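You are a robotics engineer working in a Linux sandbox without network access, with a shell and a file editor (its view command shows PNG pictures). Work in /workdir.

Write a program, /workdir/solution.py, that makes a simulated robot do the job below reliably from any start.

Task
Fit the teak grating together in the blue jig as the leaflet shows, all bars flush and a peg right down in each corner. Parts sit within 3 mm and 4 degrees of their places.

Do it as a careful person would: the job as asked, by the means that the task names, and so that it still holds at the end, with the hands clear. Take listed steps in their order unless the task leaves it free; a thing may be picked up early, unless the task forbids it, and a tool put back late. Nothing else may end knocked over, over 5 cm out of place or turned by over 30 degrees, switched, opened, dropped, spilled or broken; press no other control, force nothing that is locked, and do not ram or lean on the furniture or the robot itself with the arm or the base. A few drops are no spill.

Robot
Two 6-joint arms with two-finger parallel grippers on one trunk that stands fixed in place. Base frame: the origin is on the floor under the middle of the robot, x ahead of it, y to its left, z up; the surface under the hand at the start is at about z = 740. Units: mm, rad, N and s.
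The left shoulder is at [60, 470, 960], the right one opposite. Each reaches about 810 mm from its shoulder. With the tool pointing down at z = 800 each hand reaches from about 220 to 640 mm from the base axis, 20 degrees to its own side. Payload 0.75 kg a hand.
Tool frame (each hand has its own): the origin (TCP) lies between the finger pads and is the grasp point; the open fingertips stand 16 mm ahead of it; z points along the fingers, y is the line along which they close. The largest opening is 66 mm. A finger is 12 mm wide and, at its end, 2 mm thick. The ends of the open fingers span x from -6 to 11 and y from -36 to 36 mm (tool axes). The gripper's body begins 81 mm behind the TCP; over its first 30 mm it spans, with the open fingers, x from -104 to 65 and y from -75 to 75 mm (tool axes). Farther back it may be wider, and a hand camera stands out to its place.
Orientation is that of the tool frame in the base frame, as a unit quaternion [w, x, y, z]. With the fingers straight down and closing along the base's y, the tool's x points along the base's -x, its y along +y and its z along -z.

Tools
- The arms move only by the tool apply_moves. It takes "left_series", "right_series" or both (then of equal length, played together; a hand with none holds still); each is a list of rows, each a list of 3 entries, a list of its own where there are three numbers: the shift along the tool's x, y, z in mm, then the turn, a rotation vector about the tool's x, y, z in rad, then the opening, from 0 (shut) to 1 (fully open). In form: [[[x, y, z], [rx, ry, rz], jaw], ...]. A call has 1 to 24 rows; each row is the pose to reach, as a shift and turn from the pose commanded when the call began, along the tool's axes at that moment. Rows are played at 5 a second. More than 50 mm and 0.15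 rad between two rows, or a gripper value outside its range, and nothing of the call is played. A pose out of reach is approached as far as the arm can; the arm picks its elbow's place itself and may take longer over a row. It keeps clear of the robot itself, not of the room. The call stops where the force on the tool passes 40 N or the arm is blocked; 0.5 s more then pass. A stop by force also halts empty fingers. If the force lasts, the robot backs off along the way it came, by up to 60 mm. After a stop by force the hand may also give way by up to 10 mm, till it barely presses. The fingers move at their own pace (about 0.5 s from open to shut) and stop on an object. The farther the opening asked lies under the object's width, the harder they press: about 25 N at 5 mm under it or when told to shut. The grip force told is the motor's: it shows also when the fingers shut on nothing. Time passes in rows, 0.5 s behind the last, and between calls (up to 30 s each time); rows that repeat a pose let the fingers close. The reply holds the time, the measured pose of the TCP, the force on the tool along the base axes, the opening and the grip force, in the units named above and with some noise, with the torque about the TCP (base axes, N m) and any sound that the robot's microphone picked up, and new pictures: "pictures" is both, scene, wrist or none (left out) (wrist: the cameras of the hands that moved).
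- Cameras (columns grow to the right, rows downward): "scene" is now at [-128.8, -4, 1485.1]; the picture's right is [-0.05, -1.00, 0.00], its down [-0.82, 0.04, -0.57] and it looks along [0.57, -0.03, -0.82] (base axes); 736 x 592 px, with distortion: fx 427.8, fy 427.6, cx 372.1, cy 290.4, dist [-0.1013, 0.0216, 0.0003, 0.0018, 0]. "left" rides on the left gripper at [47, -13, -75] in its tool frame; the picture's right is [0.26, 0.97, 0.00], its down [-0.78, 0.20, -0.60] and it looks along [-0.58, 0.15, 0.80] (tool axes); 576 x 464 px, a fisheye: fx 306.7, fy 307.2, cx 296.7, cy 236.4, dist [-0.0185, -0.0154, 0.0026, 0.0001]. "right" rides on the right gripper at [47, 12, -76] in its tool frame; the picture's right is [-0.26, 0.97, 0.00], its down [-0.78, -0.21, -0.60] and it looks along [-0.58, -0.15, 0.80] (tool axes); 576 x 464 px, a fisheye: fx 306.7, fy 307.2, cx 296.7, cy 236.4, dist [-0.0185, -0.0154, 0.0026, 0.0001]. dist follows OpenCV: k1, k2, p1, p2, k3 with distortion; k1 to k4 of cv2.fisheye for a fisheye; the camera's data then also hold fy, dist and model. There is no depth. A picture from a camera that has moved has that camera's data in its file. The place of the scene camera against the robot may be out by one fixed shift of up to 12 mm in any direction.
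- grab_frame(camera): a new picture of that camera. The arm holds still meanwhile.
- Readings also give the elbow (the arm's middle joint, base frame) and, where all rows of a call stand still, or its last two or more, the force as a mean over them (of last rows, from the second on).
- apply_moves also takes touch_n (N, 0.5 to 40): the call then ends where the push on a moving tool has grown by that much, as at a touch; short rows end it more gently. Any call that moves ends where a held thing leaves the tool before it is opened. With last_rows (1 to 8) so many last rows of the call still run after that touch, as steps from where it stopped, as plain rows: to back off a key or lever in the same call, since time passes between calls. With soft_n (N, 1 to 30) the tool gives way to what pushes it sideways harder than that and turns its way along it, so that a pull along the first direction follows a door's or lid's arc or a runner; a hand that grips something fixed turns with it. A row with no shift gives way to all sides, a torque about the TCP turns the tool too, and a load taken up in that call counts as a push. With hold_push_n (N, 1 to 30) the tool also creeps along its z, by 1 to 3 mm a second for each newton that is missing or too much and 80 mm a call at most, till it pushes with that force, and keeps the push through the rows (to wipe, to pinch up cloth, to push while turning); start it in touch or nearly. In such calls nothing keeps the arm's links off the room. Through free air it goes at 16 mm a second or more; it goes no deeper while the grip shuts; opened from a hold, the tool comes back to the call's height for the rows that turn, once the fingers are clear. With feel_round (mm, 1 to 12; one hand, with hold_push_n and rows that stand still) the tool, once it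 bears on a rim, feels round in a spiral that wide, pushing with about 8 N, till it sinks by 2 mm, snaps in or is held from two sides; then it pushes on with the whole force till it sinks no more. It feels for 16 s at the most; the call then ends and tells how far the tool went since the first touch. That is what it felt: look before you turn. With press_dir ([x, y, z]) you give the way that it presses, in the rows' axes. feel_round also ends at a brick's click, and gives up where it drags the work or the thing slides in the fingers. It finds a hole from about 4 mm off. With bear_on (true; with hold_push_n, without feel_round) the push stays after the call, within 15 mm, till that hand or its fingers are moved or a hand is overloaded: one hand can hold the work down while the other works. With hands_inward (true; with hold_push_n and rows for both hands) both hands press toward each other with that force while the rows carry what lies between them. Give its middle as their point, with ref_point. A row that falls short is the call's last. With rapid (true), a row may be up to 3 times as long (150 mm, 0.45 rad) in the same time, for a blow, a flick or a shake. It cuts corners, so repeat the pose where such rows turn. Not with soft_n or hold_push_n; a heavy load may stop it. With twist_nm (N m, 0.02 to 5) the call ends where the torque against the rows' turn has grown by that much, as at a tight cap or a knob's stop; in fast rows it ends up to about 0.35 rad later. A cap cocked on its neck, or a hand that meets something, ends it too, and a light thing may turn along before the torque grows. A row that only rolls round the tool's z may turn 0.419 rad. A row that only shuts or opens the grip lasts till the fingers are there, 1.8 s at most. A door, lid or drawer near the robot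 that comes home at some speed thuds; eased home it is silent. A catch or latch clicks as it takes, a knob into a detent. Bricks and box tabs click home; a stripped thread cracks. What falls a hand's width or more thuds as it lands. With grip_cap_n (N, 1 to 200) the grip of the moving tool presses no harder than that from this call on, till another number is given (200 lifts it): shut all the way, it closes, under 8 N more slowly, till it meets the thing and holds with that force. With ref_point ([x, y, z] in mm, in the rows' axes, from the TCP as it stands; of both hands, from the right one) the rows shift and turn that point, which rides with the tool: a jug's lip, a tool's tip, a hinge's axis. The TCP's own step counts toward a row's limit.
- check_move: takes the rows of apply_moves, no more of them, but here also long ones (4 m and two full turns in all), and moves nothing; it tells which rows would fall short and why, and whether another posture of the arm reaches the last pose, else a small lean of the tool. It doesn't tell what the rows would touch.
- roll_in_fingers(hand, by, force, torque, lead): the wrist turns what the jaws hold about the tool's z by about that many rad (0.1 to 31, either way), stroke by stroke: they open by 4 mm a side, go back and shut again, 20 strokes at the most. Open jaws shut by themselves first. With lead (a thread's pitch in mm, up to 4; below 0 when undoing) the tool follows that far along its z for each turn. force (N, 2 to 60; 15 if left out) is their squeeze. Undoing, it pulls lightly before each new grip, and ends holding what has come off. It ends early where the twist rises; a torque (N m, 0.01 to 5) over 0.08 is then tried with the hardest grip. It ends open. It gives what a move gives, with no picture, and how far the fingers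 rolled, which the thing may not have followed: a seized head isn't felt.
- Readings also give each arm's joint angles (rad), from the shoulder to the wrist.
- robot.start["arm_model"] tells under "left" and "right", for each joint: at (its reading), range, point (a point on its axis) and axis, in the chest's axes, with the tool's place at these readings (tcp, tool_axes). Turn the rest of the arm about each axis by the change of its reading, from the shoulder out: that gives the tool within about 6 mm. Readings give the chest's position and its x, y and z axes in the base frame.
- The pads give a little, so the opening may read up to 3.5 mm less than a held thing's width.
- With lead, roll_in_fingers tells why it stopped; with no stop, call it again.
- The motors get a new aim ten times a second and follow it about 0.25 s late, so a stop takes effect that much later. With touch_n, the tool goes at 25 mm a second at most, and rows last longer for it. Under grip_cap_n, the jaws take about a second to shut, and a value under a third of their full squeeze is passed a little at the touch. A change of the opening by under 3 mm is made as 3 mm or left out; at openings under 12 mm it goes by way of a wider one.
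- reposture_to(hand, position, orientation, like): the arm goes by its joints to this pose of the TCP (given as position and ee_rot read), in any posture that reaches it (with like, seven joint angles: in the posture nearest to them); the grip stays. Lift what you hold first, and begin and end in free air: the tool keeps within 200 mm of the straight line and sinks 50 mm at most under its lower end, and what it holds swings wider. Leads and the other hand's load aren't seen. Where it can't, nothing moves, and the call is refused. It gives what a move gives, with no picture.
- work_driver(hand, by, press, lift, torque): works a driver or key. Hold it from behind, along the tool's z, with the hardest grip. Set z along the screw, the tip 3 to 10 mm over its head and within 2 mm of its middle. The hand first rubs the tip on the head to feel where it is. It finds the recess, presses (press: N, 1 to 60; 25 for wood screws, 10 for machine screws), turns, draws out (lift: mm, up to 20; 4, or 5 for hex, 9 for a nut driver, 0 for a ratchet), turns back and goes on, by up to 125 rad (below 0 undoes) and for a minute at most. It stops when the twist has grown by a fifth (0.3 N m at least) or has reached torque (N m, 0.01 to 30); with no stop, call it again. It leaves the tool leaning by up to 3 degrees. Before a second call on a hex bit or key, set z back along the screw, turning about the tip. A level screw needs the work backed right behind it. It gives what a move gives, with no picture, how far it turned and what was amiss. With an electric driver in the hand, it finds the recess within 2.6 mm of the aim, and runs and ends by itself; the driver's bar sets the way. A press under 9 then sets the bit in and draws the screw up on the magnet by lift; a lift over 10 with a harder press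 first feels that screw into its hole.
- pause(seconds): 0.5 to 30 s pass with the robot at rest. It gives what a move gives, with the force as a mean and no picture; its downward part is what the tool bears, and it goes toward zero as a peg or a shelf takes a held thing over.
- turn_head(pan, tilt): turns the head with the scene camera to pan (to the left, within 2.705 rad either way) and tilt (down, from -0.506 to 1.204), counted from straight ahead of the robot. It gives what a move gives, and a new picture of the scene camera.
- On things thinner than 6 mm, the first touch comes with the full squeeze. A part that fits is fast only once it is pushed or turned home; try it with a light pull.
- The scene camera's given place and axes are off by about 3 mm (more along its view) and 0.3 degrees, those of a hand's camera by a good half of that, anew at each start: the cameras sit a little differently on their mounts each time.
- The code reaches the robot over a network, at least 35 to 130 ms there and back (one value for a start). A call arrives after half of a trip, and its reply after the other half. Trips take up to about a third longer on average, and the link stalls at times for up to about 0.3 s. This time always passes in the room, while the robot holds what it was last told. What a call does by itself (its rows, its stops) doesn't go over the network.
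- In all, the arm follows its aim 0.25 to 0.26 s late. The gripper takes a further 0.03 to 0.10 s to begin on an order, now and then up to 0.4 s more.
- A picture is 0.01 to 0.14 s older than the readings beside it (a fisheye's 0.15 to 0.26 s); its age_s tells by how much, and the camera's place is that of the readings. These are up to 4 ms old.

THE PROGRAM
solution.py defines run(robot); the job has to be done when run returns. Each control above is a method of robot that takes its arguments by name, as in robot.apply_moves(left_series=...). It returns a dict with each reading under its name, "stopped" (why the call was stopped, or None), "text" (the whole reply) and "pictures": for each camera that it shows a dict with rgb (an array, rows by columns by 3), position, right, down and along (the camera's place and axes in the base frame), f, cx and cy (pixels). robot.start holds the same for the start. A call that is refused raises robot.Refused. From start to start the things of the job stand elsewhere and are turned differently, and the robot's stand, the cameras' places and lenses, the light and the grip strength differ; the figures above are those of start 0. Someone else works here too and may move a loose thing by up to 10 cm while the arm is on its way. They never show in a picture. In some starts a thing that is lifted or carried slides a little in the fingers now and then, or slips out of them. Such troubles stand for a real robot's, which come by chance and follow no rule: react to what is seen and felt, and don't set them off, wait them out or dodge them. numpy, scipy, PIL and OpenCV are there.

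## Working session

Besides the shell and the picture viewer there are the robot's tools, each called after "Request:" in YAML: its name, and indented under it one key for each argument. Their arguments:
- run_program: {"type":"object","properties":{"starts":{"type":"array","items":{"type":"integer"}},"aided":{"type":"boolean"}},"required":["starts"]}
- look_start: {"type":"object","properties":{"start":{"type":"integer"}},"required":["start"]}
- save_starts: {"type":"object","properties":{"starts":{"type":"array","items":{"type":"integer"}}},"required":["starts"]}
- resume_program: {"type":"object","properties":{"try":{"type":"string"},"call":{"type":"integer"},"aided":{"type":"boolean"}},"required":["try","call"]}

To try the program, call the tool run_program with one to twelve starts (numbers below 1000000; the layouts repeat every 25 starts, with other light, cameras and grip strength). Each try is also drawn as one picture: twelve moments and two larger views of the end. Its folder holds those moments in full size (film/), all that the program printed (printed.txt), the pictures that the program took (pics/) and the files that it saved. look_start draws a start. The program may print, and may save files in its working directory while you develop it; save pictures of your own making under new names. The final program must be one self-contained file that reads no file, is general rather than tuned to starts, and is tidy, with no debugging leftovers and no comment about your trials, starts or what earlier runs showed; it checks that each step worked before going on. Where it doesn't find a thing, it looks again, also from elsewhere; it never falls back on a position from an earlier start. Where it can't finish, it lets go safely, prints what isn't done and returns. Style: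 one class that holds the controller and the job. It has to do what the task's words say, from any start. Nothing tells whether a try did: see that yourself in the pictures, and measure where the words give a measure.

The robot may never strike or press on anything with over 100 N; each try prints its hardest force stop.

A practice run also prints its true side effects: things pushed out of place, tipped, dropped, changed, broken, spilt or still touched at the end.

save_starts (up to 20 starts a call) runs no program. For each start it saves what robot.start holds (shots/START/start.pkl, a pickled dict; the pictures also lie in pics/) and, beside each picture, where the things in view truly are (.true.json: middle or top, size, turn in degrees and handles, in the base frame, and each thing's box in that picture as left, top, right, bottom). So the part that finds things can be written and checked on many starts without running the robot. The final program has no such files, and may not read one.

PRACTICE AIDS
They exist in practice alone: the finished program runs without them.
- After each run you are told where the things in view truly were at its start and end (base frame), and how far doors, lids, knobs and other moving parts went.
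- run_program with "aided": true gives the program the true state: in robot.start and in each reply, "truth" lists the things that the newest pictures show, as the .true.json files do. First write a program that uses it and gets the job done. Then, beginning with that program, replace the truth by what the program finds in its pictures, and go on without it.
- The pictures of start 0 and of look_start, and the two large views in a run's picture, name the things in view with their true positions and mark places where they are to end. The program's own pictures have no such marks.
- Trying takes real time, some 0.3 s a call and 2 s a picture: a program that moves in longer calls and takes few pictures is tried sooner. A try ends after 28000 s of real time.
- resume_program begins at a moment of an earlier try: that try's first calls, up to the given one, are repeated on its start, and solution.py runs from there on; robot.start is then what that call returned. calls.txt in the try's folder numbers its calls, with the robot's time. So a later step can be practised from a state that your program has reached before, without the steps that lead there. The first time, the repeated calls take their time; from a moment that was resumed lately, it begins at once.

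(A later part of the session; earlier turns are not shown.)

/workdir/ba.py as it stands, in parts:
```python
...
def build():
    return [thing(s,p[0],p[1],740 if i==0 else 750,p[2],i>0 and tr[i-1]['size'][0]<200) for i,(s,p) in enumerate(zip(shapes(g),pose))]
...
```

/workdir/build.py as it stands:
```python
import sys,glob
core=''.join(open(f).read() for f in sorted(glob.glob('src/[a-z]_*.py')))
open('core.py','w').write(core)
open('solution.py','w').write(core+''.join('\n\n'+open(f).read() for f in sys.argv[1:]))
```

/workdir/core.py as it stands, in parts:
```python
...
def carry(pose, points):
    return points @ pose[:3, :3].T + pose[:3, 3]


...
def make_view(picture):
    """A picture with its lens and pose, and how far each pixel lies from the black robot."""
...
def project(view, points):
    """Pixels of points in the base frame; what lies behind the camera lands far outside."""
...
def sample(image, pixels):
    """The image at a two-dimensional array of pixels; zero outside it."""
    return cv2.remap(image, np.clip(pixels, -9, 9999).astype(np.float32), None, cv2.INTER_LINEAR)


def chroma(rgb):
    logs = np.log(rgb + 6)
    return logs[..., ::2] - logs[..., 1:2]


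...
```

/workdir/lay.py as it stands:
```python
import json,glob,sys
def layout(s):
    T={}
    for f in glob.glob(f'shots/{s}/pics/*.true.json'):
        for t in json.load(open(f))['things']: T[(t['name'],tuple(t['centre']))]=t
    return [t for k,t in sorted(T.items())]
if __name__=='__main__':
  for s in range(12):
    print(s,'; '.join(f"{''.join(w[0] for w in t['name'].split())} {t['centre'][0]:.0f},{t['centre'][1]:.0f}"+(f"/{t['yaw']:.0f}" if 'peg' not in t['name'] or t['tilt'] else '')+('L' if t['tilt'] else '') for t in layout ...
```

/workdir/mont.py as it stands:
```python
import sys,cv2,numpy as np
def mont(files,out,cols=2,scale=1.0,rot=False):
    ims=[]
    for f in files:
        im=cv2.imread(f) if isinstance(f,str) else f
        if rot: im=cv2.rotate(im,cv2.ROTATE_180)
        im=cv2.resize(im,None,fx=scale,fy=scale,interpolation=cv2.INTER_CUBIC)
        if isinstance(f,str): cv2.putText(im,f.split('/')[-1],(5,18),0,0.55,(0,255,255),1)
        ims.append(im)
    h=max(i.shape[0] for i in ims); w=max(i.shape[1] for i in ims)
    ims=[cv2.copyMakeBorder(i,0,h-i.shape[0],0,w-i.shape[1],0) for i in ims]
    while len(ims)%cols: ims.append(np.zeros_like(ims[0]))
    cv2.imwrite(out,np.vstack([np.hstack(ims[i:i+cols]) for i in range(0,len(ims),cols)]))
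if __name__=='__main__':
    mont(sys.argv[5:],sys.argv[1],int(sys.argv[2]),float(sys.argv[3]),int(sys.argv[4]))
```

Request:
run_program:
  starts: [0,1,2,3,4,5,6,7,8,9,10,11]

```text
start 0: the program ran to its end; ended at 62 s after 19 calls; force stops 0; side effects: none; picture: runs/009_start0/film.png
truly, at the start (base frame, mm): long frame rail middle [544.0, 458.0, 750.0], turned 178.0 degrees; long bearer middle [620.0, 349.0, 750.0], turned 20.0 degrees; long bearer middle [367.0, 254.0, 750.0], turned 80.0 degrees; long frame rail middle [566.0, 219.0, 750.0], turned 5.0 degrees; short frame rail middle [406.0, -381.0, 750.0], turned -91.0 degrees; cross slat middle [330.0, -278.0, 750.0], turned -89.0 degrees; cross slat middle [462.0, -420.0, 750.0], turned -93.0 degrees; cross slat middle [514.0, -415.0, 750.0], turned -90.0 degrees; cross slat middle [752.0, -430.0, 750.0], turned -46.0 degrees; short frame rail middle [573.0, -386.0, 750.0], turned -85.0 degrees; oak peg middle [348.0, 15.0, 755.0], turned -90.0 degrees; oak peg middle [381.0, -53.0, 755.0], turned -30.0 degrees; oak peg middle [326.0, -124.0, 755.0], turned 51.0 degrees; oak peg middle [486.0, -279.0, 755.0], turned 47.0 degrees
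truly, at the end (base frame, mm): long frame rail middle [544.0, 458.0, 750.0], turned 178.0 degrees; long bearer middle [620.0, 349.0, 750.0], turned 20.0 degrees; long bearer middle [367.0, 254.0, 750.0], turned 80.0 degrees; long frame rail middle [566.0, 219.0, 750.0], turned 5.0 degrees; short frame rail middle [406.0, -381.0, 750.0], turned -91.0 degrees; cross slat middle [330.0, -278.0, 750.0], turned -89.0 degrees; cross slat middle [462.0, -420.0, 750.0], turned -93.0 degrees; cross slat middle [514.0, -415.0, 750.0], turned -90.0 degrees; cross slat middle [752.0, -430.0, 750.0], turned -46.0 degrees; short frame rail middle [573.0, -386.0, 750.0], turned -85.0 degrees; oak peg middle [348.0, 15.0, 755.0], turned -90.0 degrees; oak peg middle [381.0, -53.0, 755.0], turned -30.0 degrees; oak peg middle [326.0, -124.0, 755.0], turned 51.0 degrees; oak peg middle [486.0, -279.0, 755.0], turned 47.0 degrees
jig [516.4 -57.6 740. ] 90.0 248 252

start 1: the program ran to its end; ended at 64 s after 19 calls; force stops 0; side effects: none; picture: runs/009_start1/film.png
truly, at the start (base frame, mm): long frame rail middle [448.0, 233.0, 750.0], turned 1.0 degrees; long bearer middle [495.0, 97.0, 750.0], turned 4.0 degrees; long bearer middle [525.0, 356.0, 750.0], turned 32.0 degrees; long frame rail middle [445.0, 177.0, 750.0], turned -2.0 degrees; short frame rail middle [379.0, -463.0, 750.0], turned -96.0 degrees; cross slat middle [277.0, -472.0, 750.0], turned -80.0 degrees; cross slat middle [464.0, -442.0, 750.0], turned 75.0 degrees; cross slat middle [626.0, -448.0, 750.0], turned -88.0 degrees; cross slat middle [577.0, -469.0, 750.0], turned 85.0 degrees; short frame rail middle [685.0, -346.0, 750.0], turned 97.0 degrees; oak peg middle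 [283.0, 28.0, 755.0], turned 175.0 degrees; oak peg middle [334.0, -57.0, 745.0], turned -90.0 degrees; oak peg middle [258.0, -52.0, 755.0], turned 150.0 degrees; oak peg middle [324.0, -239.0, 755.0], turned -44.0 degrees
truly, at the end (base frame, mm): long frame rail middle [448.0, 233.0, 750.0], turned 1.0 degrees; long bearer middle [495.0, 97.0, 750.0], turned 4.0 degrees; long bearer middle [525.0, 356.0, 750.0], turned 32.0 degrees; long frame rail middle [445.0, 177.0, 750.0], turned -2.0 degrees; short frame rail middle [379.0, -463.0, 750.0], turned -96.0 degrees; cross slat middle [277.0, -472.0, 750.0], turned -80.0 degrees; cross slat middle [464.0, -442.0, 750.0], turned 75.0 degrees; cross slat middle [626.0, -448.0, 750.0], turned -88.0 degrees; cross slat middle [577.0, -469.0, 750.0], turned 85.0 degrees; short frame rail middle [685.0, -346.0, 750.0], turned 97.0 degrees; oak peg middle [283.0, 28.0, 755.0], turned 175.0 degrees; oak peg middle [334.0, -57.0, 745.0], turned -90.0 degrees; oak peg middle [258.0, -52.0, 755.0], turned 150.0 degrees; oak peg middle [324.0, -239.0, 755.0], turned -44.0 degrees
jig [ 478.6 -105.2  740. ] 90.2 246 256

start 2: the program ran to its end; ended at 62 s after 19 calls; force stops 0; side effects: none; picture: runs/009_start2/film.png
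truly, at the start (base frame, mm): long frame rail middle [584.0, 338.0, 750.0], turned -5.0 degrees; long bearer middle [527.0, 207.0, 750.0], turned -5.0 degrees; long bearer middle [581.0, 469.0, 750.0], turned -13.0 degrees; long frame rail middle [550.0, 280.0, 750.0], turned 0.0 degrees; short frame rail middle [438.0, -300.0, 750.0], turned -89.0 degrees; cross slat middle [377.0, -147.0, 750.0], turned 94.0 degrees; cross slat middle [520.0, -304.0, 750.0], turned 84.0 degrees; cross slat middle [375.0, -439.0, 750.0], turned 88.0 degrees; cross slat middle [718.0, -204.0, 750.0], turned 105.0 degrees; short frame rail middle [602.0, -357.0, 750.0], turned -102.0 degrees; oak peg middle [434.0, 115.0, 755.0], turned -166.0 degrees; oak peg middle [371.0, -4.0, 755.0], turned -138.0 degrees; oak peg middle [430.0, -117.0, 755.0], turned -39.0 degrees; oak peg middle [415.0, -174.0, 755.0], turned -52.0 degrees
truly, at the end (base frame, mm): long frame rail middle [584.0, 338.0, 750.0], turned -5.0 degrees; long bearer middle [527.0, 207.0, 750.0], turned -5.0 degrees; long bearer middle [581.0, 469.0, 750.0], turned -13.0 degrees; long frame rail middle [550.0, 280.0, 750.0], turned 0.0 degrees; short frame rail middle [438.0, -300.0, 750.0], turned -89.0 degrees; cross slat middle [377.0, -147.0, 750.0], turned 94.0 degrees; cross slat middle [520.0, -304.0, 750.0], turned 84.0 degrees; cross slat middle [375.0, -439.0, 750.0], turned 88.0 degrees; cross slat middle [718.0, -204.0, 750.0], turned 105.0 degrees; short frame rail middle [602.0, -357.0, 750.0], turned -102.0 degrees; oak peg middle [434.0, 115.0, 755.0], turned -166.0 degrees; oak peg middle [371.0, -4.0, 755.0], turned -138.0 degrees; oak peg middle [430.0, -117.0, 755.0], turned -39.0 degrees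; oak peg middle [415.0, -174.0, 755.0], turned -52.0 degrees
jig [574.8  -5.  740. ] 90.0 177 181

start 3: the program ran to its end; ended at 61 s after 19 calls; force stops 0; side effects: none; picture: runs/009_start3/film.png
truly, at the start (base frame, mm): long frame rail middle [457.0, 453.0, 750.0], turned 1.0 degrees; long bearer middle [546.0, 146.0, 750.0], turned -1.0 degrees; long bearer middle [511.0, 350.0, 750.0], turned 5.0 degrees; long frame rail middle [566.0, 265.0, 750.0], turned -174.0 degrees; short frame rail middle [389.0, -354.0, 750.0], turned -87.0 degrees; cross slat middle [314.0, -240.0, 750.0], turned 87.0 degrees; cross slat middle [460.0, -419.0, 750.0], turned -100.0 degrees; cross slat middle [573.0, -408.0, 750.0], turned -76.0 degrees; cross slat middle [569.0, -267.0, 750.0], turned 177.0 degrees; short frame rail middle [709.0, -373.0, 750.0], turned -91.0 degrees; oak peg middle [359.0, 120.0, 755.0], turned -103.0 degrees; oak peg middle [331.0, 118.0, 755.0], turned -148.0 degrees; oak peg middle [306.0, -83.0, 755.0], turned 89.0 degrees; oak peg middle [384.0, -128.0, 755.0], turned 78.0 degrees
truly, at the end (base frame, mm): long frame rail middle [457.0, 453.0, 750.0], turned 1.0 degrees; long bearer middle [546.0, 146.0, 750.0], turned -1.0 degrees; long bearer middle [511.0, 350.0, 750.0], turned 5.0 degrees; long frame rail middle [566.0, 265.0, 750.0], turned -174.0 degrees; short frame rail middle [389.0, -354.0, 750.0], turned -87.0 degrees; cross slat middle [314.0, -240.0, 750.0], turned 87.0 degrees; cross slat middle [460.0, -419.0, 750.0], turned -100.0 degrees; cross slat middle [573.0, -408.0, 750.0], turned -76.0 degrees; cross slat middle [569.0, -267.0, 750.0], turned 177.0 degrees; short frame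 rail middle [709.0, -373.0, 750.0], turned -91.0 degrees; oak peg middle [359.0, 120.0, 755.0], turned -103.0 degrees; oak peg middle [331.0, 118.0, 755.0], turned -148.0 degrees; oak peg middle [306.0, -83.0, 755.0], turned 89.0 degrees; oak peg middle [384.0, -128.0, 755.0], turned 78.0 degrees
jig [520.2 -56.  740. ] 89.8 194 209

start 4: the program ran to its end; ended at 62 s after 19 calls; force stops 0; side effects: none; picture: runs/009_start4/film.png
truly, at the start (base frame, mm): long frame rail middle [681.0, 466.0, 750.0], turned 162.0 degrees; long bearer middle [549.0, 215.0, 750.0], turned -1.0 degrees; long bearer middle [591.0, 176.0, 750.0], turned 178.0 degrees; long frame rail middle [510.0, 276.0, 750.0], turned -4.0 degrees; short frame rail middle [452.0, -360.0, 750.0], turned -88.0 degrees; cross slat middle [401.0, -241.0, 750.0], turned -88.0 degrees; cross slat middle [522.0, -313.0, 750.0], turned -85.0 degrees; cross slat middle [743.0, -321.0, 750.0], turned -87.0 degrees; cross slat middle [641.0, -387.0, 750.0], turned -98.0 degrees; short frame rail middle [579.0, -415.0, 750.0], turned -85.0 degrees; oak peg middle [372.0, 129.0, 755.0], turned -129.0 degrees; oak peg middle [444.0, 9.0, 755.0], turned 6.0 degrees; oak peg middle [358.0, 43.0, 755.0], turned -168.0 degrees; oak peg middle [369.0, -15.0, 755.0], turned 159.0 degrees
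truly, at the end (base frame, mm): long frame rail middle [681.0, 466.0, 750.0], turned 162.0 degrees; long bearer middle [549.0, 215.0, 750.0], turned -1.0 degrees; long bearer middle [591.0, 176.0, 750.0], turned 178.0 degrees; long frame rail middle [510.0, 276.0, 750.0], turned -4.0 degrees; short frame rail middle [452.0, -360.0, 750.0], turned -88.0 degrees; cross slat middle [401.0, -241.0, 750.0], turned -88.0 degrees; cross slat middle [522.0, -313.0, 750.0], turned -85.0 degrees; cross slat middle [743.0, -321.0, 750.0], turned -87.0 degrees; cross slat middle [641.0, -387.0, 750.0], turned -98.0 degrees; short frame rail middle [579.0, -415.0, 750.0], turned -85.0 degrees; oak peg middle [372.0, 129.0, 755.0], turned -129.0 degrees; oak peg middle [444.0, 9.0, 755.0], turned 6.0 degrees; oak peg middle [358.0, 43.0, 755.0], turned -168.0 degrees; oak peg middle [369.0, -15.0, 755.0], turned 159.0 degrees
jig [571.4 -18.2 740. ] 90.0 194 195

start 5: the program ran to its end; ended at 60 s after 19 calls; force stops 0; side effects: none; picture: runs/009_start5/film.png
truly, at the start (base frame, mm): long frame rail middle [506.0, 384.0, 750.0], turned 0.0 degrees; long bearer middle [568.0, 249.0, 750.0], turned -169.0 degrees; long bearer middle [554.0, 474.0, 750.0], turned -19.0 degrees; long frame rail middle [499.0, 327.0, 750.0], turned 0.0 degrees; short frame rail middle [398.0, -297.0, 750.0], turned -93.0 degrees; cross slat middle [343.0, -243.0, 750.0], turned -95.0 degrees; cross slat middle [457.0, -261.0, 750.0], turned -90.0 degrees; cross slat middle [555.0, -371.0, 750.0], turned -73.0 degrees; cross slat middle [580.0, -228.0, 750.0], turned 8.0 degrees; short frame rail middle [654.0, -391.0, 750.0], turned -81.0 degrees; oak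 peg middle [358.0, 149.0, 755.0], turned 42.0 degrees; oak peg middle [328.0, 78.0, 755.0], turned 13.0 degrees; oak peg middle [304.0, 127.0, 755.0], turned 162.0 degrees; oak peg middle [375.0, -33.0, 755.0], turned 128.0 degrees
truly, at the end (base frame, mm): long frame rail middle [506.0, 384.0, 750.0], turned 0.0 degrees; long bearer middle [568.0, 249.0, 750.0], turned -169.0 degrees; long bearer middle [554.0, 474.0, 750.0], turned -19.0 degrees; long frame rail middle [499.0, 327.0, 750.0], turned 0.0 degrees; short frame rail middle [398.0, -297.0, 750.0], turned -93.0 degrees; cross slat middle [343.0, -243.0, 750.0], turned -95.0 degrees; cross slat middle [457.0, -261.0, 750.0], turned -90.0 degrees; cross slat middle [555.0, -371.0, 750.0], turned -73.0 degrees; cross slat middle [580.0, -228.0, 750.0], turned 8.0 degrees; short frame rail middle [654.0, -391.0, 750.0], turned -81.0 degrees; oak peg middle [358.0, 149.0, 755.0], turned 42.0 degrees; oak peg middle [328.0, 78.0, 755.0], turned 13.0 degrees; oak peg middle [304.0, 127.0, 755.0], turned 162.0 degrees; oak peg middle [375.0, -33.0, 755.0], turned 128.0 degrees
jig [520.4  42.2 740. ] 90.1 170 173

start 6: the program ran to its end; ended at 61 s after 19 calls; force stops 0; side effects: none; picture: runs/009_start6/film.png
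truly, at the start (base frame, mm): long frame rail middle [457.0, 444.0, 750.0], turned 0.0 degrees; long bearer middle [503.0, 305.0, 750.0], turned 5.0 degrees; long bearer middle [519.0, 540.0, 750.0], turned -11.0 degrees; long frame rail middle [470.0, 371.0, 750.0], turned -2.0 degrees; short frame rail middle [360.0, -343.0, 750.0], turned -130.0 degrees; cross slat middle [260.0, -81.0, 750.0], turned -88.0 degrees; cross slat middle [533.0, -215.0, 750.0], turned -95.0 degrees; cross slat middle [480.0, -251.0, 750.0], turned -95.0 degrees; cross slat middle [592.0, -259.0, 750.0], turned -101.0 degrees; short frame rail middle [667.0, -315.0, 750.0], turned -93.0 degrees; oak peg middle [318.0, 260.0, 755.0], turned 162.0 degrees; oak peg middle [268.0, 222.0, 755.0], turned -133.0 degrees; oak peg middle [317.0, 73.0, 755.0], turned 11.0 degrees; oak peg middle [343.0, 18.0, 755.0], turned -15.0 degrees
truly, at the end (base frame, mm): long frame rail middle [457.0, 444.0, 750.0], turned 0.0 degrees; long bearer middle [503.0, 305.0, 750.0], turned 5.0 degrees; long bearer middle [519.0, 540.0, 750.0], turned -11.0 degrees; long frame rail middle [470.0, 371.0, 750.0], turned -2.0 degrees; short frame rail middle [360.0, -343.0, 750.0], turned -130.0 degrees; cross slat middle [260.0, -81.0, 750.0], turned -88.0 degrees; cross slat middle [533.0, -215.0, 750.0], turned -95.0 degrees; cross slat middle [480.0, -251.0, 750.0], turned -95.0 degrees; cross slat middle [592.0, -259.0, 750.0], turned -101.0 degrees; short frame rail middle [667.0, -315.0, 750.0], turned -93.0 degrees; oak peg middle [318.0, 260.0, 755.0], turned 162.0 degrees; oak peg middle [268.0, 222.0, 755.0], turned -133.0 degrees; oak peg middle [317.0, 73.0, 755.0], turned 11.0 degrees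; oak peg middle [343.0, 18.0, 755.0], turned -15.0 degrees
jig [468.1  90.  740. ] 89.8 258 262

start 7: the program ran to its end; ended at 62 s after 19 calls; force stops 0; side effects: none; picture: runs/009_start7/film.png
truly, at the start (base frame, mm): long frame rail middle [526.0, 340.0, 750.0], turned -2.0 degrees; long bearer middle [597.0, 202.0, 750.0], turned 1.0 degrees; long bearer middle [593.0, 446.0, 750.0], turned 176.0 degrees; long frame rail middle [657.0, 264.0, 750.0], turned 0.0 degrees; short frame rail middle [451.0, -298.0, 750.0], turned -92.0 degrees; cross slat middle [374.0, -237.0, 750.0], turned -107.0 degrees; cross slat middle [507.0, -366.0, 750.0], turned -95.0 degrees; cross slat middle [562.0, -309.0, 750.0], turned -88.0 degrees; cross slat middle [700.0, -292.0, 750.0], turned -77.0 degrees; short frame rail middle [611.0, -377.0, 750.0], turned -88.0 degrees; oak peg middle [423.0, 216.0, 755.0], turned -3.0 degrees; oak peg middle [444.0, 72.0, 755.0], turned 119.0 degrees; oak peg middle [374.0, -13.0, 755.0], turned 148.0 degrees; oak peg middle [350.0, -89.0, 755.0], turned 93.0 degrees
truly, at the end (base frame, mm): long frame rail middle [526.0, 340.0, 750.0], turned -2.0 degrees; long bearer middle [597.0, 202.0, 750.0], turned 1.0 degrees; long bearer middle [593.0, 446.0, 750.0], turned 176.0 degrees; long frame rail middle [657.0, 264.0, 750.0], turned 0.0 degrees; short frame rail middle [451.0, -298.0, 750.0], turned -92.0 degrees; cross slat middle [374.0, -237.0, 750.0], turned -107.0 degrees; cross slat middle [507.0, -366.0, 750.0], turned -95.0 degrees; cross slat middle [562.0, -309.0, 750.0], turned -88.0 degrees; cross slat middle [700.0, -292.0, 750.0], turned -77.0 degrees; short frame rail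 middle [611.0, -377.0, 750.0], turned -88.0 degrees; oak peg middle [423.0, 216.0, 755.0], turned -3.0 degrees; oak peg middle [444.0, 72.0, 755.0], turned 119.0 degrees; oak peg middle [374.0, -13.0, 755.0], turned 148.0 degrees; oak peg middle [350.0, -89.0, 755.0], turned 93.0 degrees
jig [574.3  -7.1 740. ] 90.1 190 195

start 8: the program ran to its end; ended at 62 s after 18 calls; force stops 0; side effects: none; picture: runs/009_start8/film.png
truly, at the start (base frame, mm): long frame rail middle [505.0, 439.0, 750.0], turned 0.0 degrees; long bearer middle [574.0, 297.0, 750.0], turned -6.0 degrees; long bearer middle [497.0, 518.0, 750.0], turned -177.0 degrees; long frame rail middle [560.0, 384.0, 750.0], turned -1.0 degrees; short frame rail middle [466.0, -255.0, 750.0], turned -89.0 degrees; cross slat middle [397.0, -168.0, 750.0], turned 88.0 degrees; cross slat middle [508.0, -230.0, 750.0], turned -90.0 degrees; cross slat middle [570.0, -289.0, 750.0], turned -88.0 degrees; cross slat middle [735.0, -257.0, 750.0], turned 89.0 degrees; short frame rail middle [642.0, -207.0, 750.0], turned -107.0 degrees; oak peg middle [425.0, 185.0, 755.0], turned -155.0 degrees; oak peg middle [349.0, 181.0, 755.0], turned -148.0 degrees; oak peg middle [338.0, 96.0, 755.0], turned 95.0 degrees; oak peg middle [364.0, -27.0, 755.0], turned 131.0 degrees
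truly, at the end (base frame, mm): long frame rail middle [505.0, 439.0, 750.0], turned 0.0 degrees; long bearer middle [574.0, 297.0, 750.0], turned -6.0 degrees; long bearer middle [497.0, 518.0, 750.0], turned -177.0 degrees; long frame rail middle [560.0, 384.0, 750.0], turned -1.0 degrees; short frame rail middle [466.0, -255.0, 750.0], turned -89.0 degrees; cross slat middle [397.0, -168.0, 750.0], turned 88.0 degrees; cross slat middle [508.0, -230.0, 750.0], turned -90.0 degrees; cross slat middle [570.0, -289.0, 750.0], turned -88.0 degrees; cross slat middle [735.0, -257.0, 750.0], turned 89.0 degrees; short frame rail middle [642.0, -207.0, 750.0], turned -107.0 degrees; oak peg middle [425.0, 185.0, 755.0], turned -155.0 degrees; oak peg middle [349.0, 181.0, 755.0], turned -148.0 degrees; oak peg middle [338.0, 96.0, 755.0], turned 95.0 degrees; oak peg middle [364.0, -27.0, 755.0], turned 131.0 degrees
jig [579.7  89.5 740. ] 90.1 167 170

start 9: the program ran to its end; ended at 62 s after 19 calls; force stops 0; side effects: none; picture: runs/009_start9/film.png
truly, at the start (base frame, mm): long frame rail middle [499.0, 414.0, 750.0], turned 0.0 degrees; long bearer middle [457.0, 251.0, 750.0], turned -4.0 degrees; long bearer middle [522.0, 554.0, 750.0], turned -150.0 degrees; long frame rail middle [455.0, 330.0, 750.0], turned 0.0 degrees; short frame rail middle [401.0, -268.0, 750.0], turned -94.0 degrees; cross slat middle [323.0, -282.0, 750.0], turned -97.0 degrees; cross slat middle [452.0, -294.0, 750.0], turned -93.0 degrees; cross slat middle [495.0, -246.0, 750.0], turned 88.0 degrees; cross slat middle [692.0, -337.0, 750.0], turned 107.0 degrees; short frame rail middle [588.0, -243.0, 750.0], turned -77.0 degrees; oak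 peg middle [303.0, 183.0, 755.0], turned -48.0 degrees; oak peg middle [307.0, 148.0, 755.0], turned 71.0 degrees; oak peg middle [310.0, 10.0, 755.0], turned -42.0 degrees; oak peg middle [309.0, 39.0, 755.0], turned -140.0 degrees
truly, at the end (base frame, mm): long frame rail middle [499.0, 414.0, 750.0], turned 0.0 degrees; long bearer middle [457.0, 251.0, 750.0], turned -4.0 degrees; long bearer middle [522.0, 554.0, 750.0], turned -150.0 degrees; long frame rail middle [455.0, 330.0, 750.0], turned 0.0 degrees; short frame rail middle [401.0, -268.0, 750.0], turned -94.0 degrees; cross slat middle [323.0, -282.0, 750.0], turned -97.0 degrees; cross slat middle [452.0, -294.0, 750.0], turned -93.0 degrees; cross slat middle [495.0, -246.0, 750.0], turned 88.0 degrees; cross slat middle [692.0, -337.0, 750.0], turned 107.0 degrees; short frame rail middle [588.0, -243.0, 750.0], turned -77.0 degrees; oak peg middle [303.0, 183.0, 755.0], turned -48.0 degrees; oak peg middle [307.0, 148.0, 755.0], turned 71.0 degrees; oak peg middle [310.0, 10.0, 755.0], turned -42.0 degrees; oak peg middle [309.0, 39.0, 755.0], turned -140.0 degrees
jig [527.8  42.1 740. ] 89.8 207 208

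start 10: the program ran to its end; ended at 61 s after 19 calls; force stops 0; side effects: none; picture: runs/009_start10/film.png
truly, at the start (base frame, mm): long frame rail middle [421.0, 243.0, 750.0], turned 3.0 degrees; long bearer middle [503.0, 105.0, 750.0], turned -4.0 degrees; long bearer middle [494.0, 323.0, 750.0], turned -12.0 degrees; long frame rail middle [459.0, 177.0, 750.0], turned 1.0 degrees; short frame rail middle [353.0, -532.0, 750.0], turned -87.0 degrees; cross slat middle [286.0, -445.0, 750.0], turned -90.0 degrees; cross slat middle [454.0, -490.0, 750.0], turned 88.0 degrees; cross slat middle [432.0, -342.0, 750.0], turned -167.0 degrees; cross slat middle [704.0, -355.0, 750.0], turned 19.0 degrees; short frame rail middle [583.0, -474.0, 750.0], turned 20.0 degrees; oak peg middle [266.0, -9.0, 755.0], turned 108.0 degrees; oak peg middle [271.0, -70.0, 755.0], turned 41.0 degrees; oak peg middle [321.0, -80.0, 755.0], turned 22.0 degrees; oak peg middle [327.0, -176.0, 745.0], turned -90.0 degrees
truly, at the end (base frame, mm): long frame rail middle [421.0, 243.0, 750.0], turned 3.0 degrees; long bearer middle [503.0, 105.0, 750.0], turned -4.0 degrees; long bearer middle [494.0, 323.0, 750.0], turned -12.0 degrees; long frame rail middle [459.0, 177.0, 750.0], turned 1.0 degrees; short frame rail middle [353.0, -532.0, 750.0], turned -87.0 degrees; cross slat middle [286.0, -445.0, 750.0], turned -90.0 degrees; cross slat middle [454.0, -490.0, 750.0], turned 88.0 degrees; cross slat middle [432.0, -342.0, 750.0], turned -167.0 degrees; cross slat middle [704.0, -355.0, 750.0], turned 19.0 degrees; short frame rail middle [583.0, -474.0, 750.0], turned 20.0 degrees; oak peg middle [266.0, -9.0, 755.0], turned 108.0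 degrees; oak peg middle [271.0, -70.0, 755.0], turned 41.0 degrees; oak peg middle [321.0, -80.0, 755.0], turned 22.0 degrees; oak peg middle [327.0, -176.0, 745.0], turned -90.0 degrees
jig [ 469.5 -104.   740. ] 90.2 230 233

start 11: the program ran to its end; ended at 61 s after 18 calls; force stops 0; side effects: none; picture: runs/009_start11/film.png
truly, at the start (base frame, mm): long frame rail middle [529.0, 426.0, 750.0], turned 3.0 degrees; long bearer middle [470.0, 147.0, 750.0], turned -175.0 degrees; long bearer middle [514.0, 314.0, 750.0], turned -25.0 degrees; long frame rail middle [457.0, 205.0, 750.0], turned 0.0 degrees; short frame rail middle [361.0, -374.0, 750.0], turned -98.0 degrees; cross slat middle [299.0, -352.0, 750.0], turned -91.0 degrees; cross slat middle [429.0, -367.0, 750.0], turned -93.0 degrees; cross slat middle [513.0, -496.0, 750.0], turned -76.0 degrees; cross slat middle [724.0, -441.0, 750.0], turned -85.0 degrees; short frame rail middle [591.0, -339.0, 750.0], turned -89.0 degrees; oak peg middle [368.0, 12.0, 755.0], turned 133.0 degrees; oak peg middle [296.0, -103.0, 755.0], turned -49.0 degrees; oak peg middle [391.0, -124.0, 755.0], turned 44.0 degrees; oak peg middle [328.0, -228.0, 755.0], turned 87.0 degrees
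truly, at the end (base frame, mm): long frame rail middle [529.0, 426.0, 750.0], turned 3.0 degrees; long bearer middle [470.0, 147.0, 750.0], turned -175.0 degrees; long bearer middle [514.0, 314.0, 750.0], turned -25.0 degrees; long frame rail middle [457.0, 205.0, 750.0], turned 0.0 degrees; short frame rail middle [361.0, -374.0, 750.0], turned -98.0 degrees; cross slat middle [299.0, -352.0, 750.0], turned -91.0 degrees; cross slat middle [429.0, -367.0, 750.0], turned -93.0 degrees; cross slat middle [513.0, -496.0, 750.0], turned -76.0 degrees; cross slat middle [724.0, -441.0, 750.0], turned -85.0 degrees; short frame rail middle [591.0, -339.0, 750.0], turned -89.0 degrees; oak peg middle [368.0, 12.0, 755.0], turned 133.0 degrees; oak peg middle [296.0, -103.0, 755.0], turned -49.0 degrees; oak peg middle [391.0, -124.0, 755.0], turned 44.0 degrees; oak peg middle [328.0, -228.0, 755.0], turned 87.0 degrees
jig [518.7 -59.7 740. ] 89.9 168 172
```

```bash
cd /workdir; ls runs
```

```text
002_start1
003_start0
004_start0
005_start0
005_start2
006_start0
007_start0
008_start1
009_start0
009_start1
009_start10
009_start11
009_start2
009_start3
009_start4
009_start5
009_start6
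009_start7
009_start8
009_start9
```

```bash
cd /workdir
cat > t6.py <<'E'
from core import *
import pickle
from mont import mont
np.set_printoptions(linewidth=200,suppress=True,precision=1)
for s in range(12):
    D=pickle.load(open(f'runs/009_start{s}/data.pkl','rb'))
    print(s,' '.join(f"{l[3]/l[4]:.2f}:{np.linalg.norm(l[5][:3]):.1f}/{np.linalg.norm(l[5][3:]):.0f}" if l[5] is not None else 'X' for l in D['log']))
D=pickle.load(open(f'runs/009_start1/data.pkl','rb'))
mont([D['views'][i]['P']['rgb'][...,::-1].copy() for i in (1,4,6,9)],'v/a.png',2,1.1,1)
E
python t6.py
```

```text
0 1.00:3.9/44 0.98:0.6/3 0.95:1.6/1 0.95:1.6/3 0.99:0.5/3 1.00:4.9/69 1.00:1.2/2 0.97:0.9/3 0.92:2.1/10 0.99:0.6/3
1 1.00:21.8/38 0.99:1.0/8 0.96:1.7/5 0.96:2.2/8 0.99:1.0/4 1.00:13.3/17 0.99:1.0/3 0.91:2.1/6 0.92:1.8/10 0.99:0.4/2
2 1.00:11.5/149 0.98:0.6/7 0.93:1.1/4 0.99:2.1/5 0.99:0.7/3 1.00:13.0/55 0.99:1.7/5 0.90:1.4/7 0.86:1.9/12 0.99:0.9/3
3 0.99:7.2/26 0.99:1.1/2 0.94:3.0/7 0.93:2.0/6 0.99:0.4/2 1.00:7.4/32 1.00:1.2/3 0.96:1.3/5 0.90:1.1/11 0.99:0.6/3
4 0.98:10.2/47 0.99:0.7/3 0.96:1.3/4 0.93:1.7/8 0.98:1.1/2 0.98:6.1/54 1.00:1.6/2 0.96:1.7/6 0.86:2.8/7 0.98:0.4/4
5 1.00:2.7/28 1.00:0.9/3 0.99:2.0/4 0.96:1.5/6 1.00:0.9/4 1.00:5.2/52 1.00:0.9/3 0.98:1.0/2 0.83:1.1/8 1.00:1.0/3
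6 1.00:8.1/44 0.98:1.0/5 0.94:1.5/4 0.97:2.9/10 0.97:0.9/5 0.99:4.3/44 0.98:0.9/4 0.96:0.8/3 0.84:1.0/5 0.99:0.7/3
7 0.97:4.5/126 0.97:0.6/5 0.93:1.9/5 0.97:1.6/7 0.97:1.0/2 1.00:9.7/90 0.95:0.6/3 0.92:1.1/2 0.88:2.2/10 0.97:0.6/3
8 0.98:11.0/82 0.98:1.8/6 0.96:1.6/8 0.96:2.0/8 0.99:0.4/3 1.00:10.9/58 1.00:1.7/5 0.97:1.8/6 0.84:2.1/6 1.00:0.4/2
9 0.99:6.5/57 0.99:1.0/5 0.97:1.6/10 0.99:1.5/8 0.99:0.6/2 1.00:9.8/122 0.99:1.3/3 0.97:2.3/5 0.81:2.0/9 0.99:0.4/3
10 1.00:12.1/39 0.99:0.5/5 0.96:1.8/5 0.97:1.6/2 0.99:0.5/5 1.00:8.2/38 1.00:0.7/4 0.94:1.8/2 0.90:1.5/6 1.00:0.6/3
11 0.94:12.7/57 0.99:1.3/4 0.92:1.5/7 0.93:1.7/8 0.98:1.2/2 0.99:5.4/48 0.99:0.8/6 0.95:1.9/6 0.89:1.4/5 0.99:0.6/1
```

View /workdir/v/a.png

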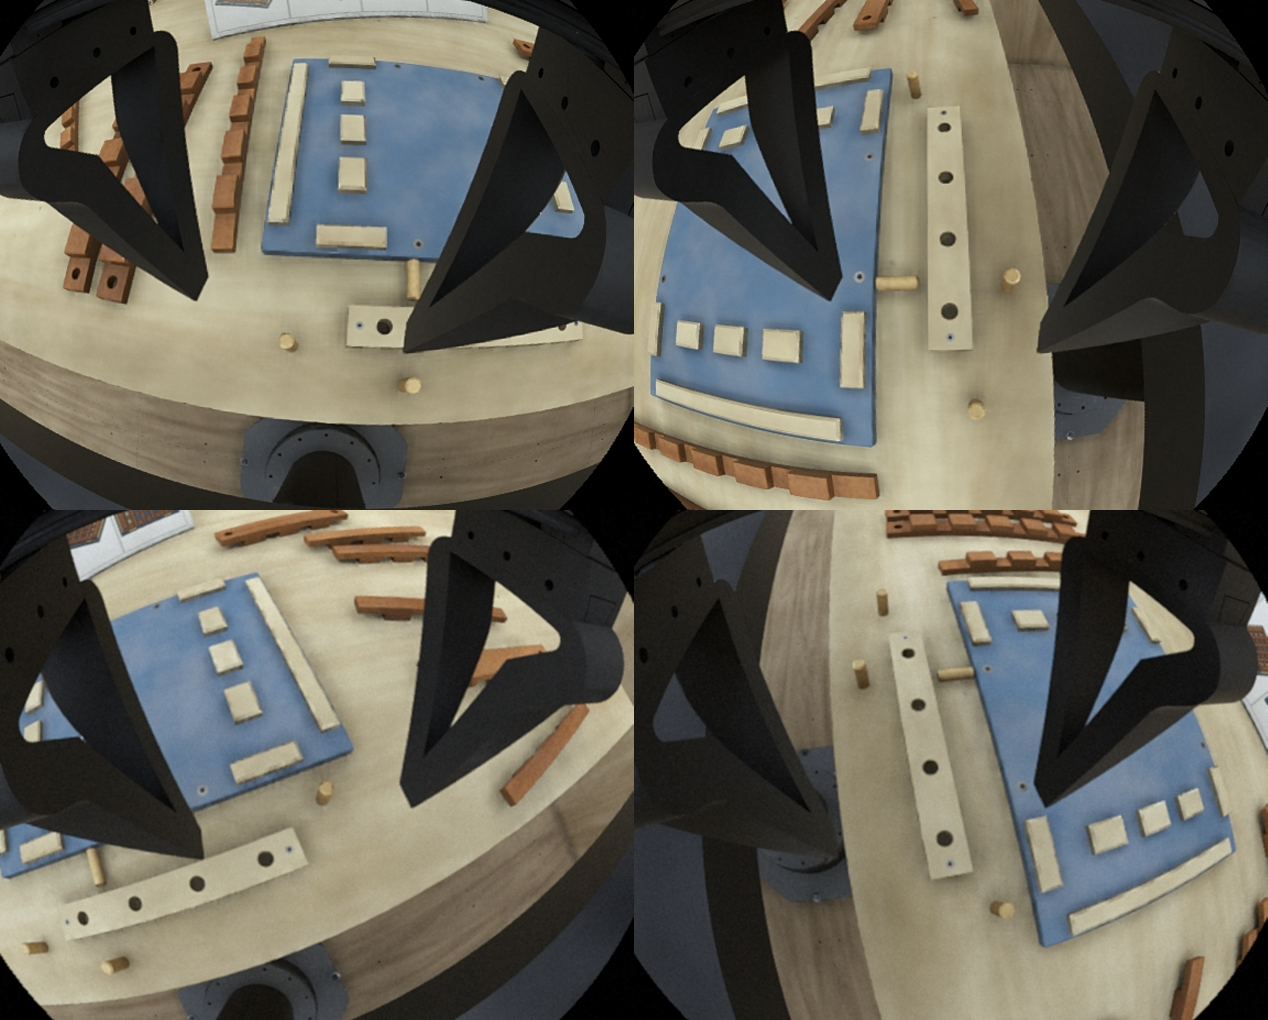

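```bash
cd /workdir && cat > t7.py <<'E'
from core import *
import pickle
from mont import mont
np.set_printoptions(linewidth=200,suppress=True,precision=2)
ims=[]
for s,i in((1,9),(2,4),(7,4),(10,1)):
    D=pickle.load(open(f'runs/009_start{s}/data.pkl','rb')); v=make_view(D['views'][i]['P'])
    c=chroma(cv2.GaussianBlur(v.rgb,(0,0),1.0)); bright=v.rgb[...,1]>np.percentile(v.rgb[...,1],75); c-=np.median(c[bright],axis=0)
    ims.append(np.clip(np.dstack([-c[...,1]*500+60,-c[...,1]*500+60,c[...,0]*500+60]),0,255).astype(np.uint8)*(v.clear>1)[...,None])
mont(ims,'v/a.png',2,1.0,1)
E
python t7.py
```

```text
(no output)
```

View /workdir/v/a.png

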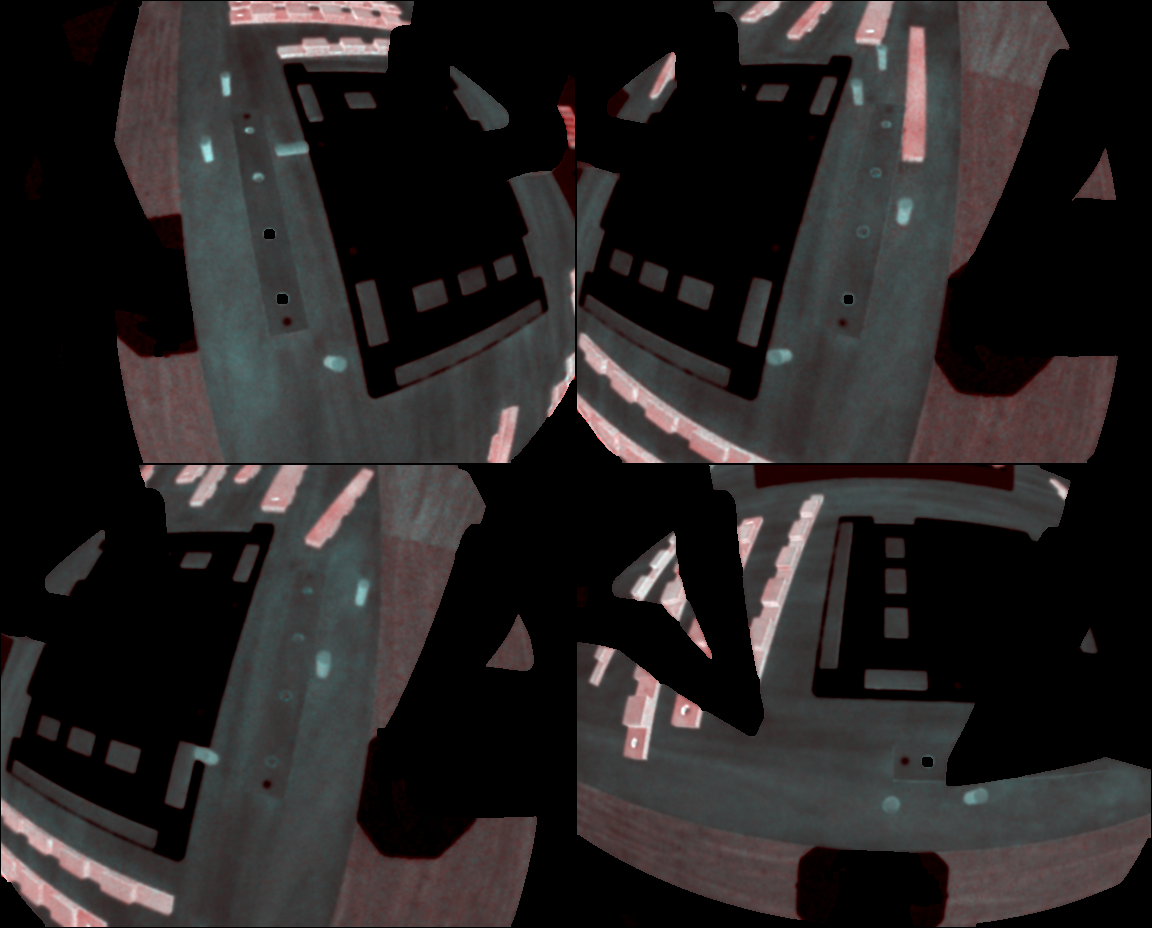

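```bash
cd /workdir && cat > t8.py <<'E'
from core import *
import pickle
from mont import mont
ims=[]
for s in (0,1,2,6,8,9):
    D=pickle.load(open(f'runs/009_start{s}/data.pkl','rb')); J=D['jig']
    U,V=np.meshgrid(np.arange(-130,130,.5),np.arange(110,230,.5))
    row=[]
    for z in (8,12):
        acc=0;w=0
        for d in D['views']:
            v=make_view(d['P']); v.pose=d['pose']; P=carry(J,np.dstack([U,V,0*U+z])); px=project(v,P)
            ww=(sample(v.clear,px)>1)*np.linalg.norm(P-v.pose[:3,3],axis=2)**-3.
            acc=acc+sample(v.rgb,px)*ww[...,None]; w=w+ww
        im=(acc/(w[...,None]+1e-15))[...,::-1].astype(np.uint8).copy()
        for u in(-75,-25,25,75): cv2.drawMarker(im,(int((u+130)*2),int((168-110)*2)),(0,0,255),0,8)
        ims.append(im)
mont(ims,'v/a.png',4,.7,0)
E
python t8.py
```

```text
(no output)
```

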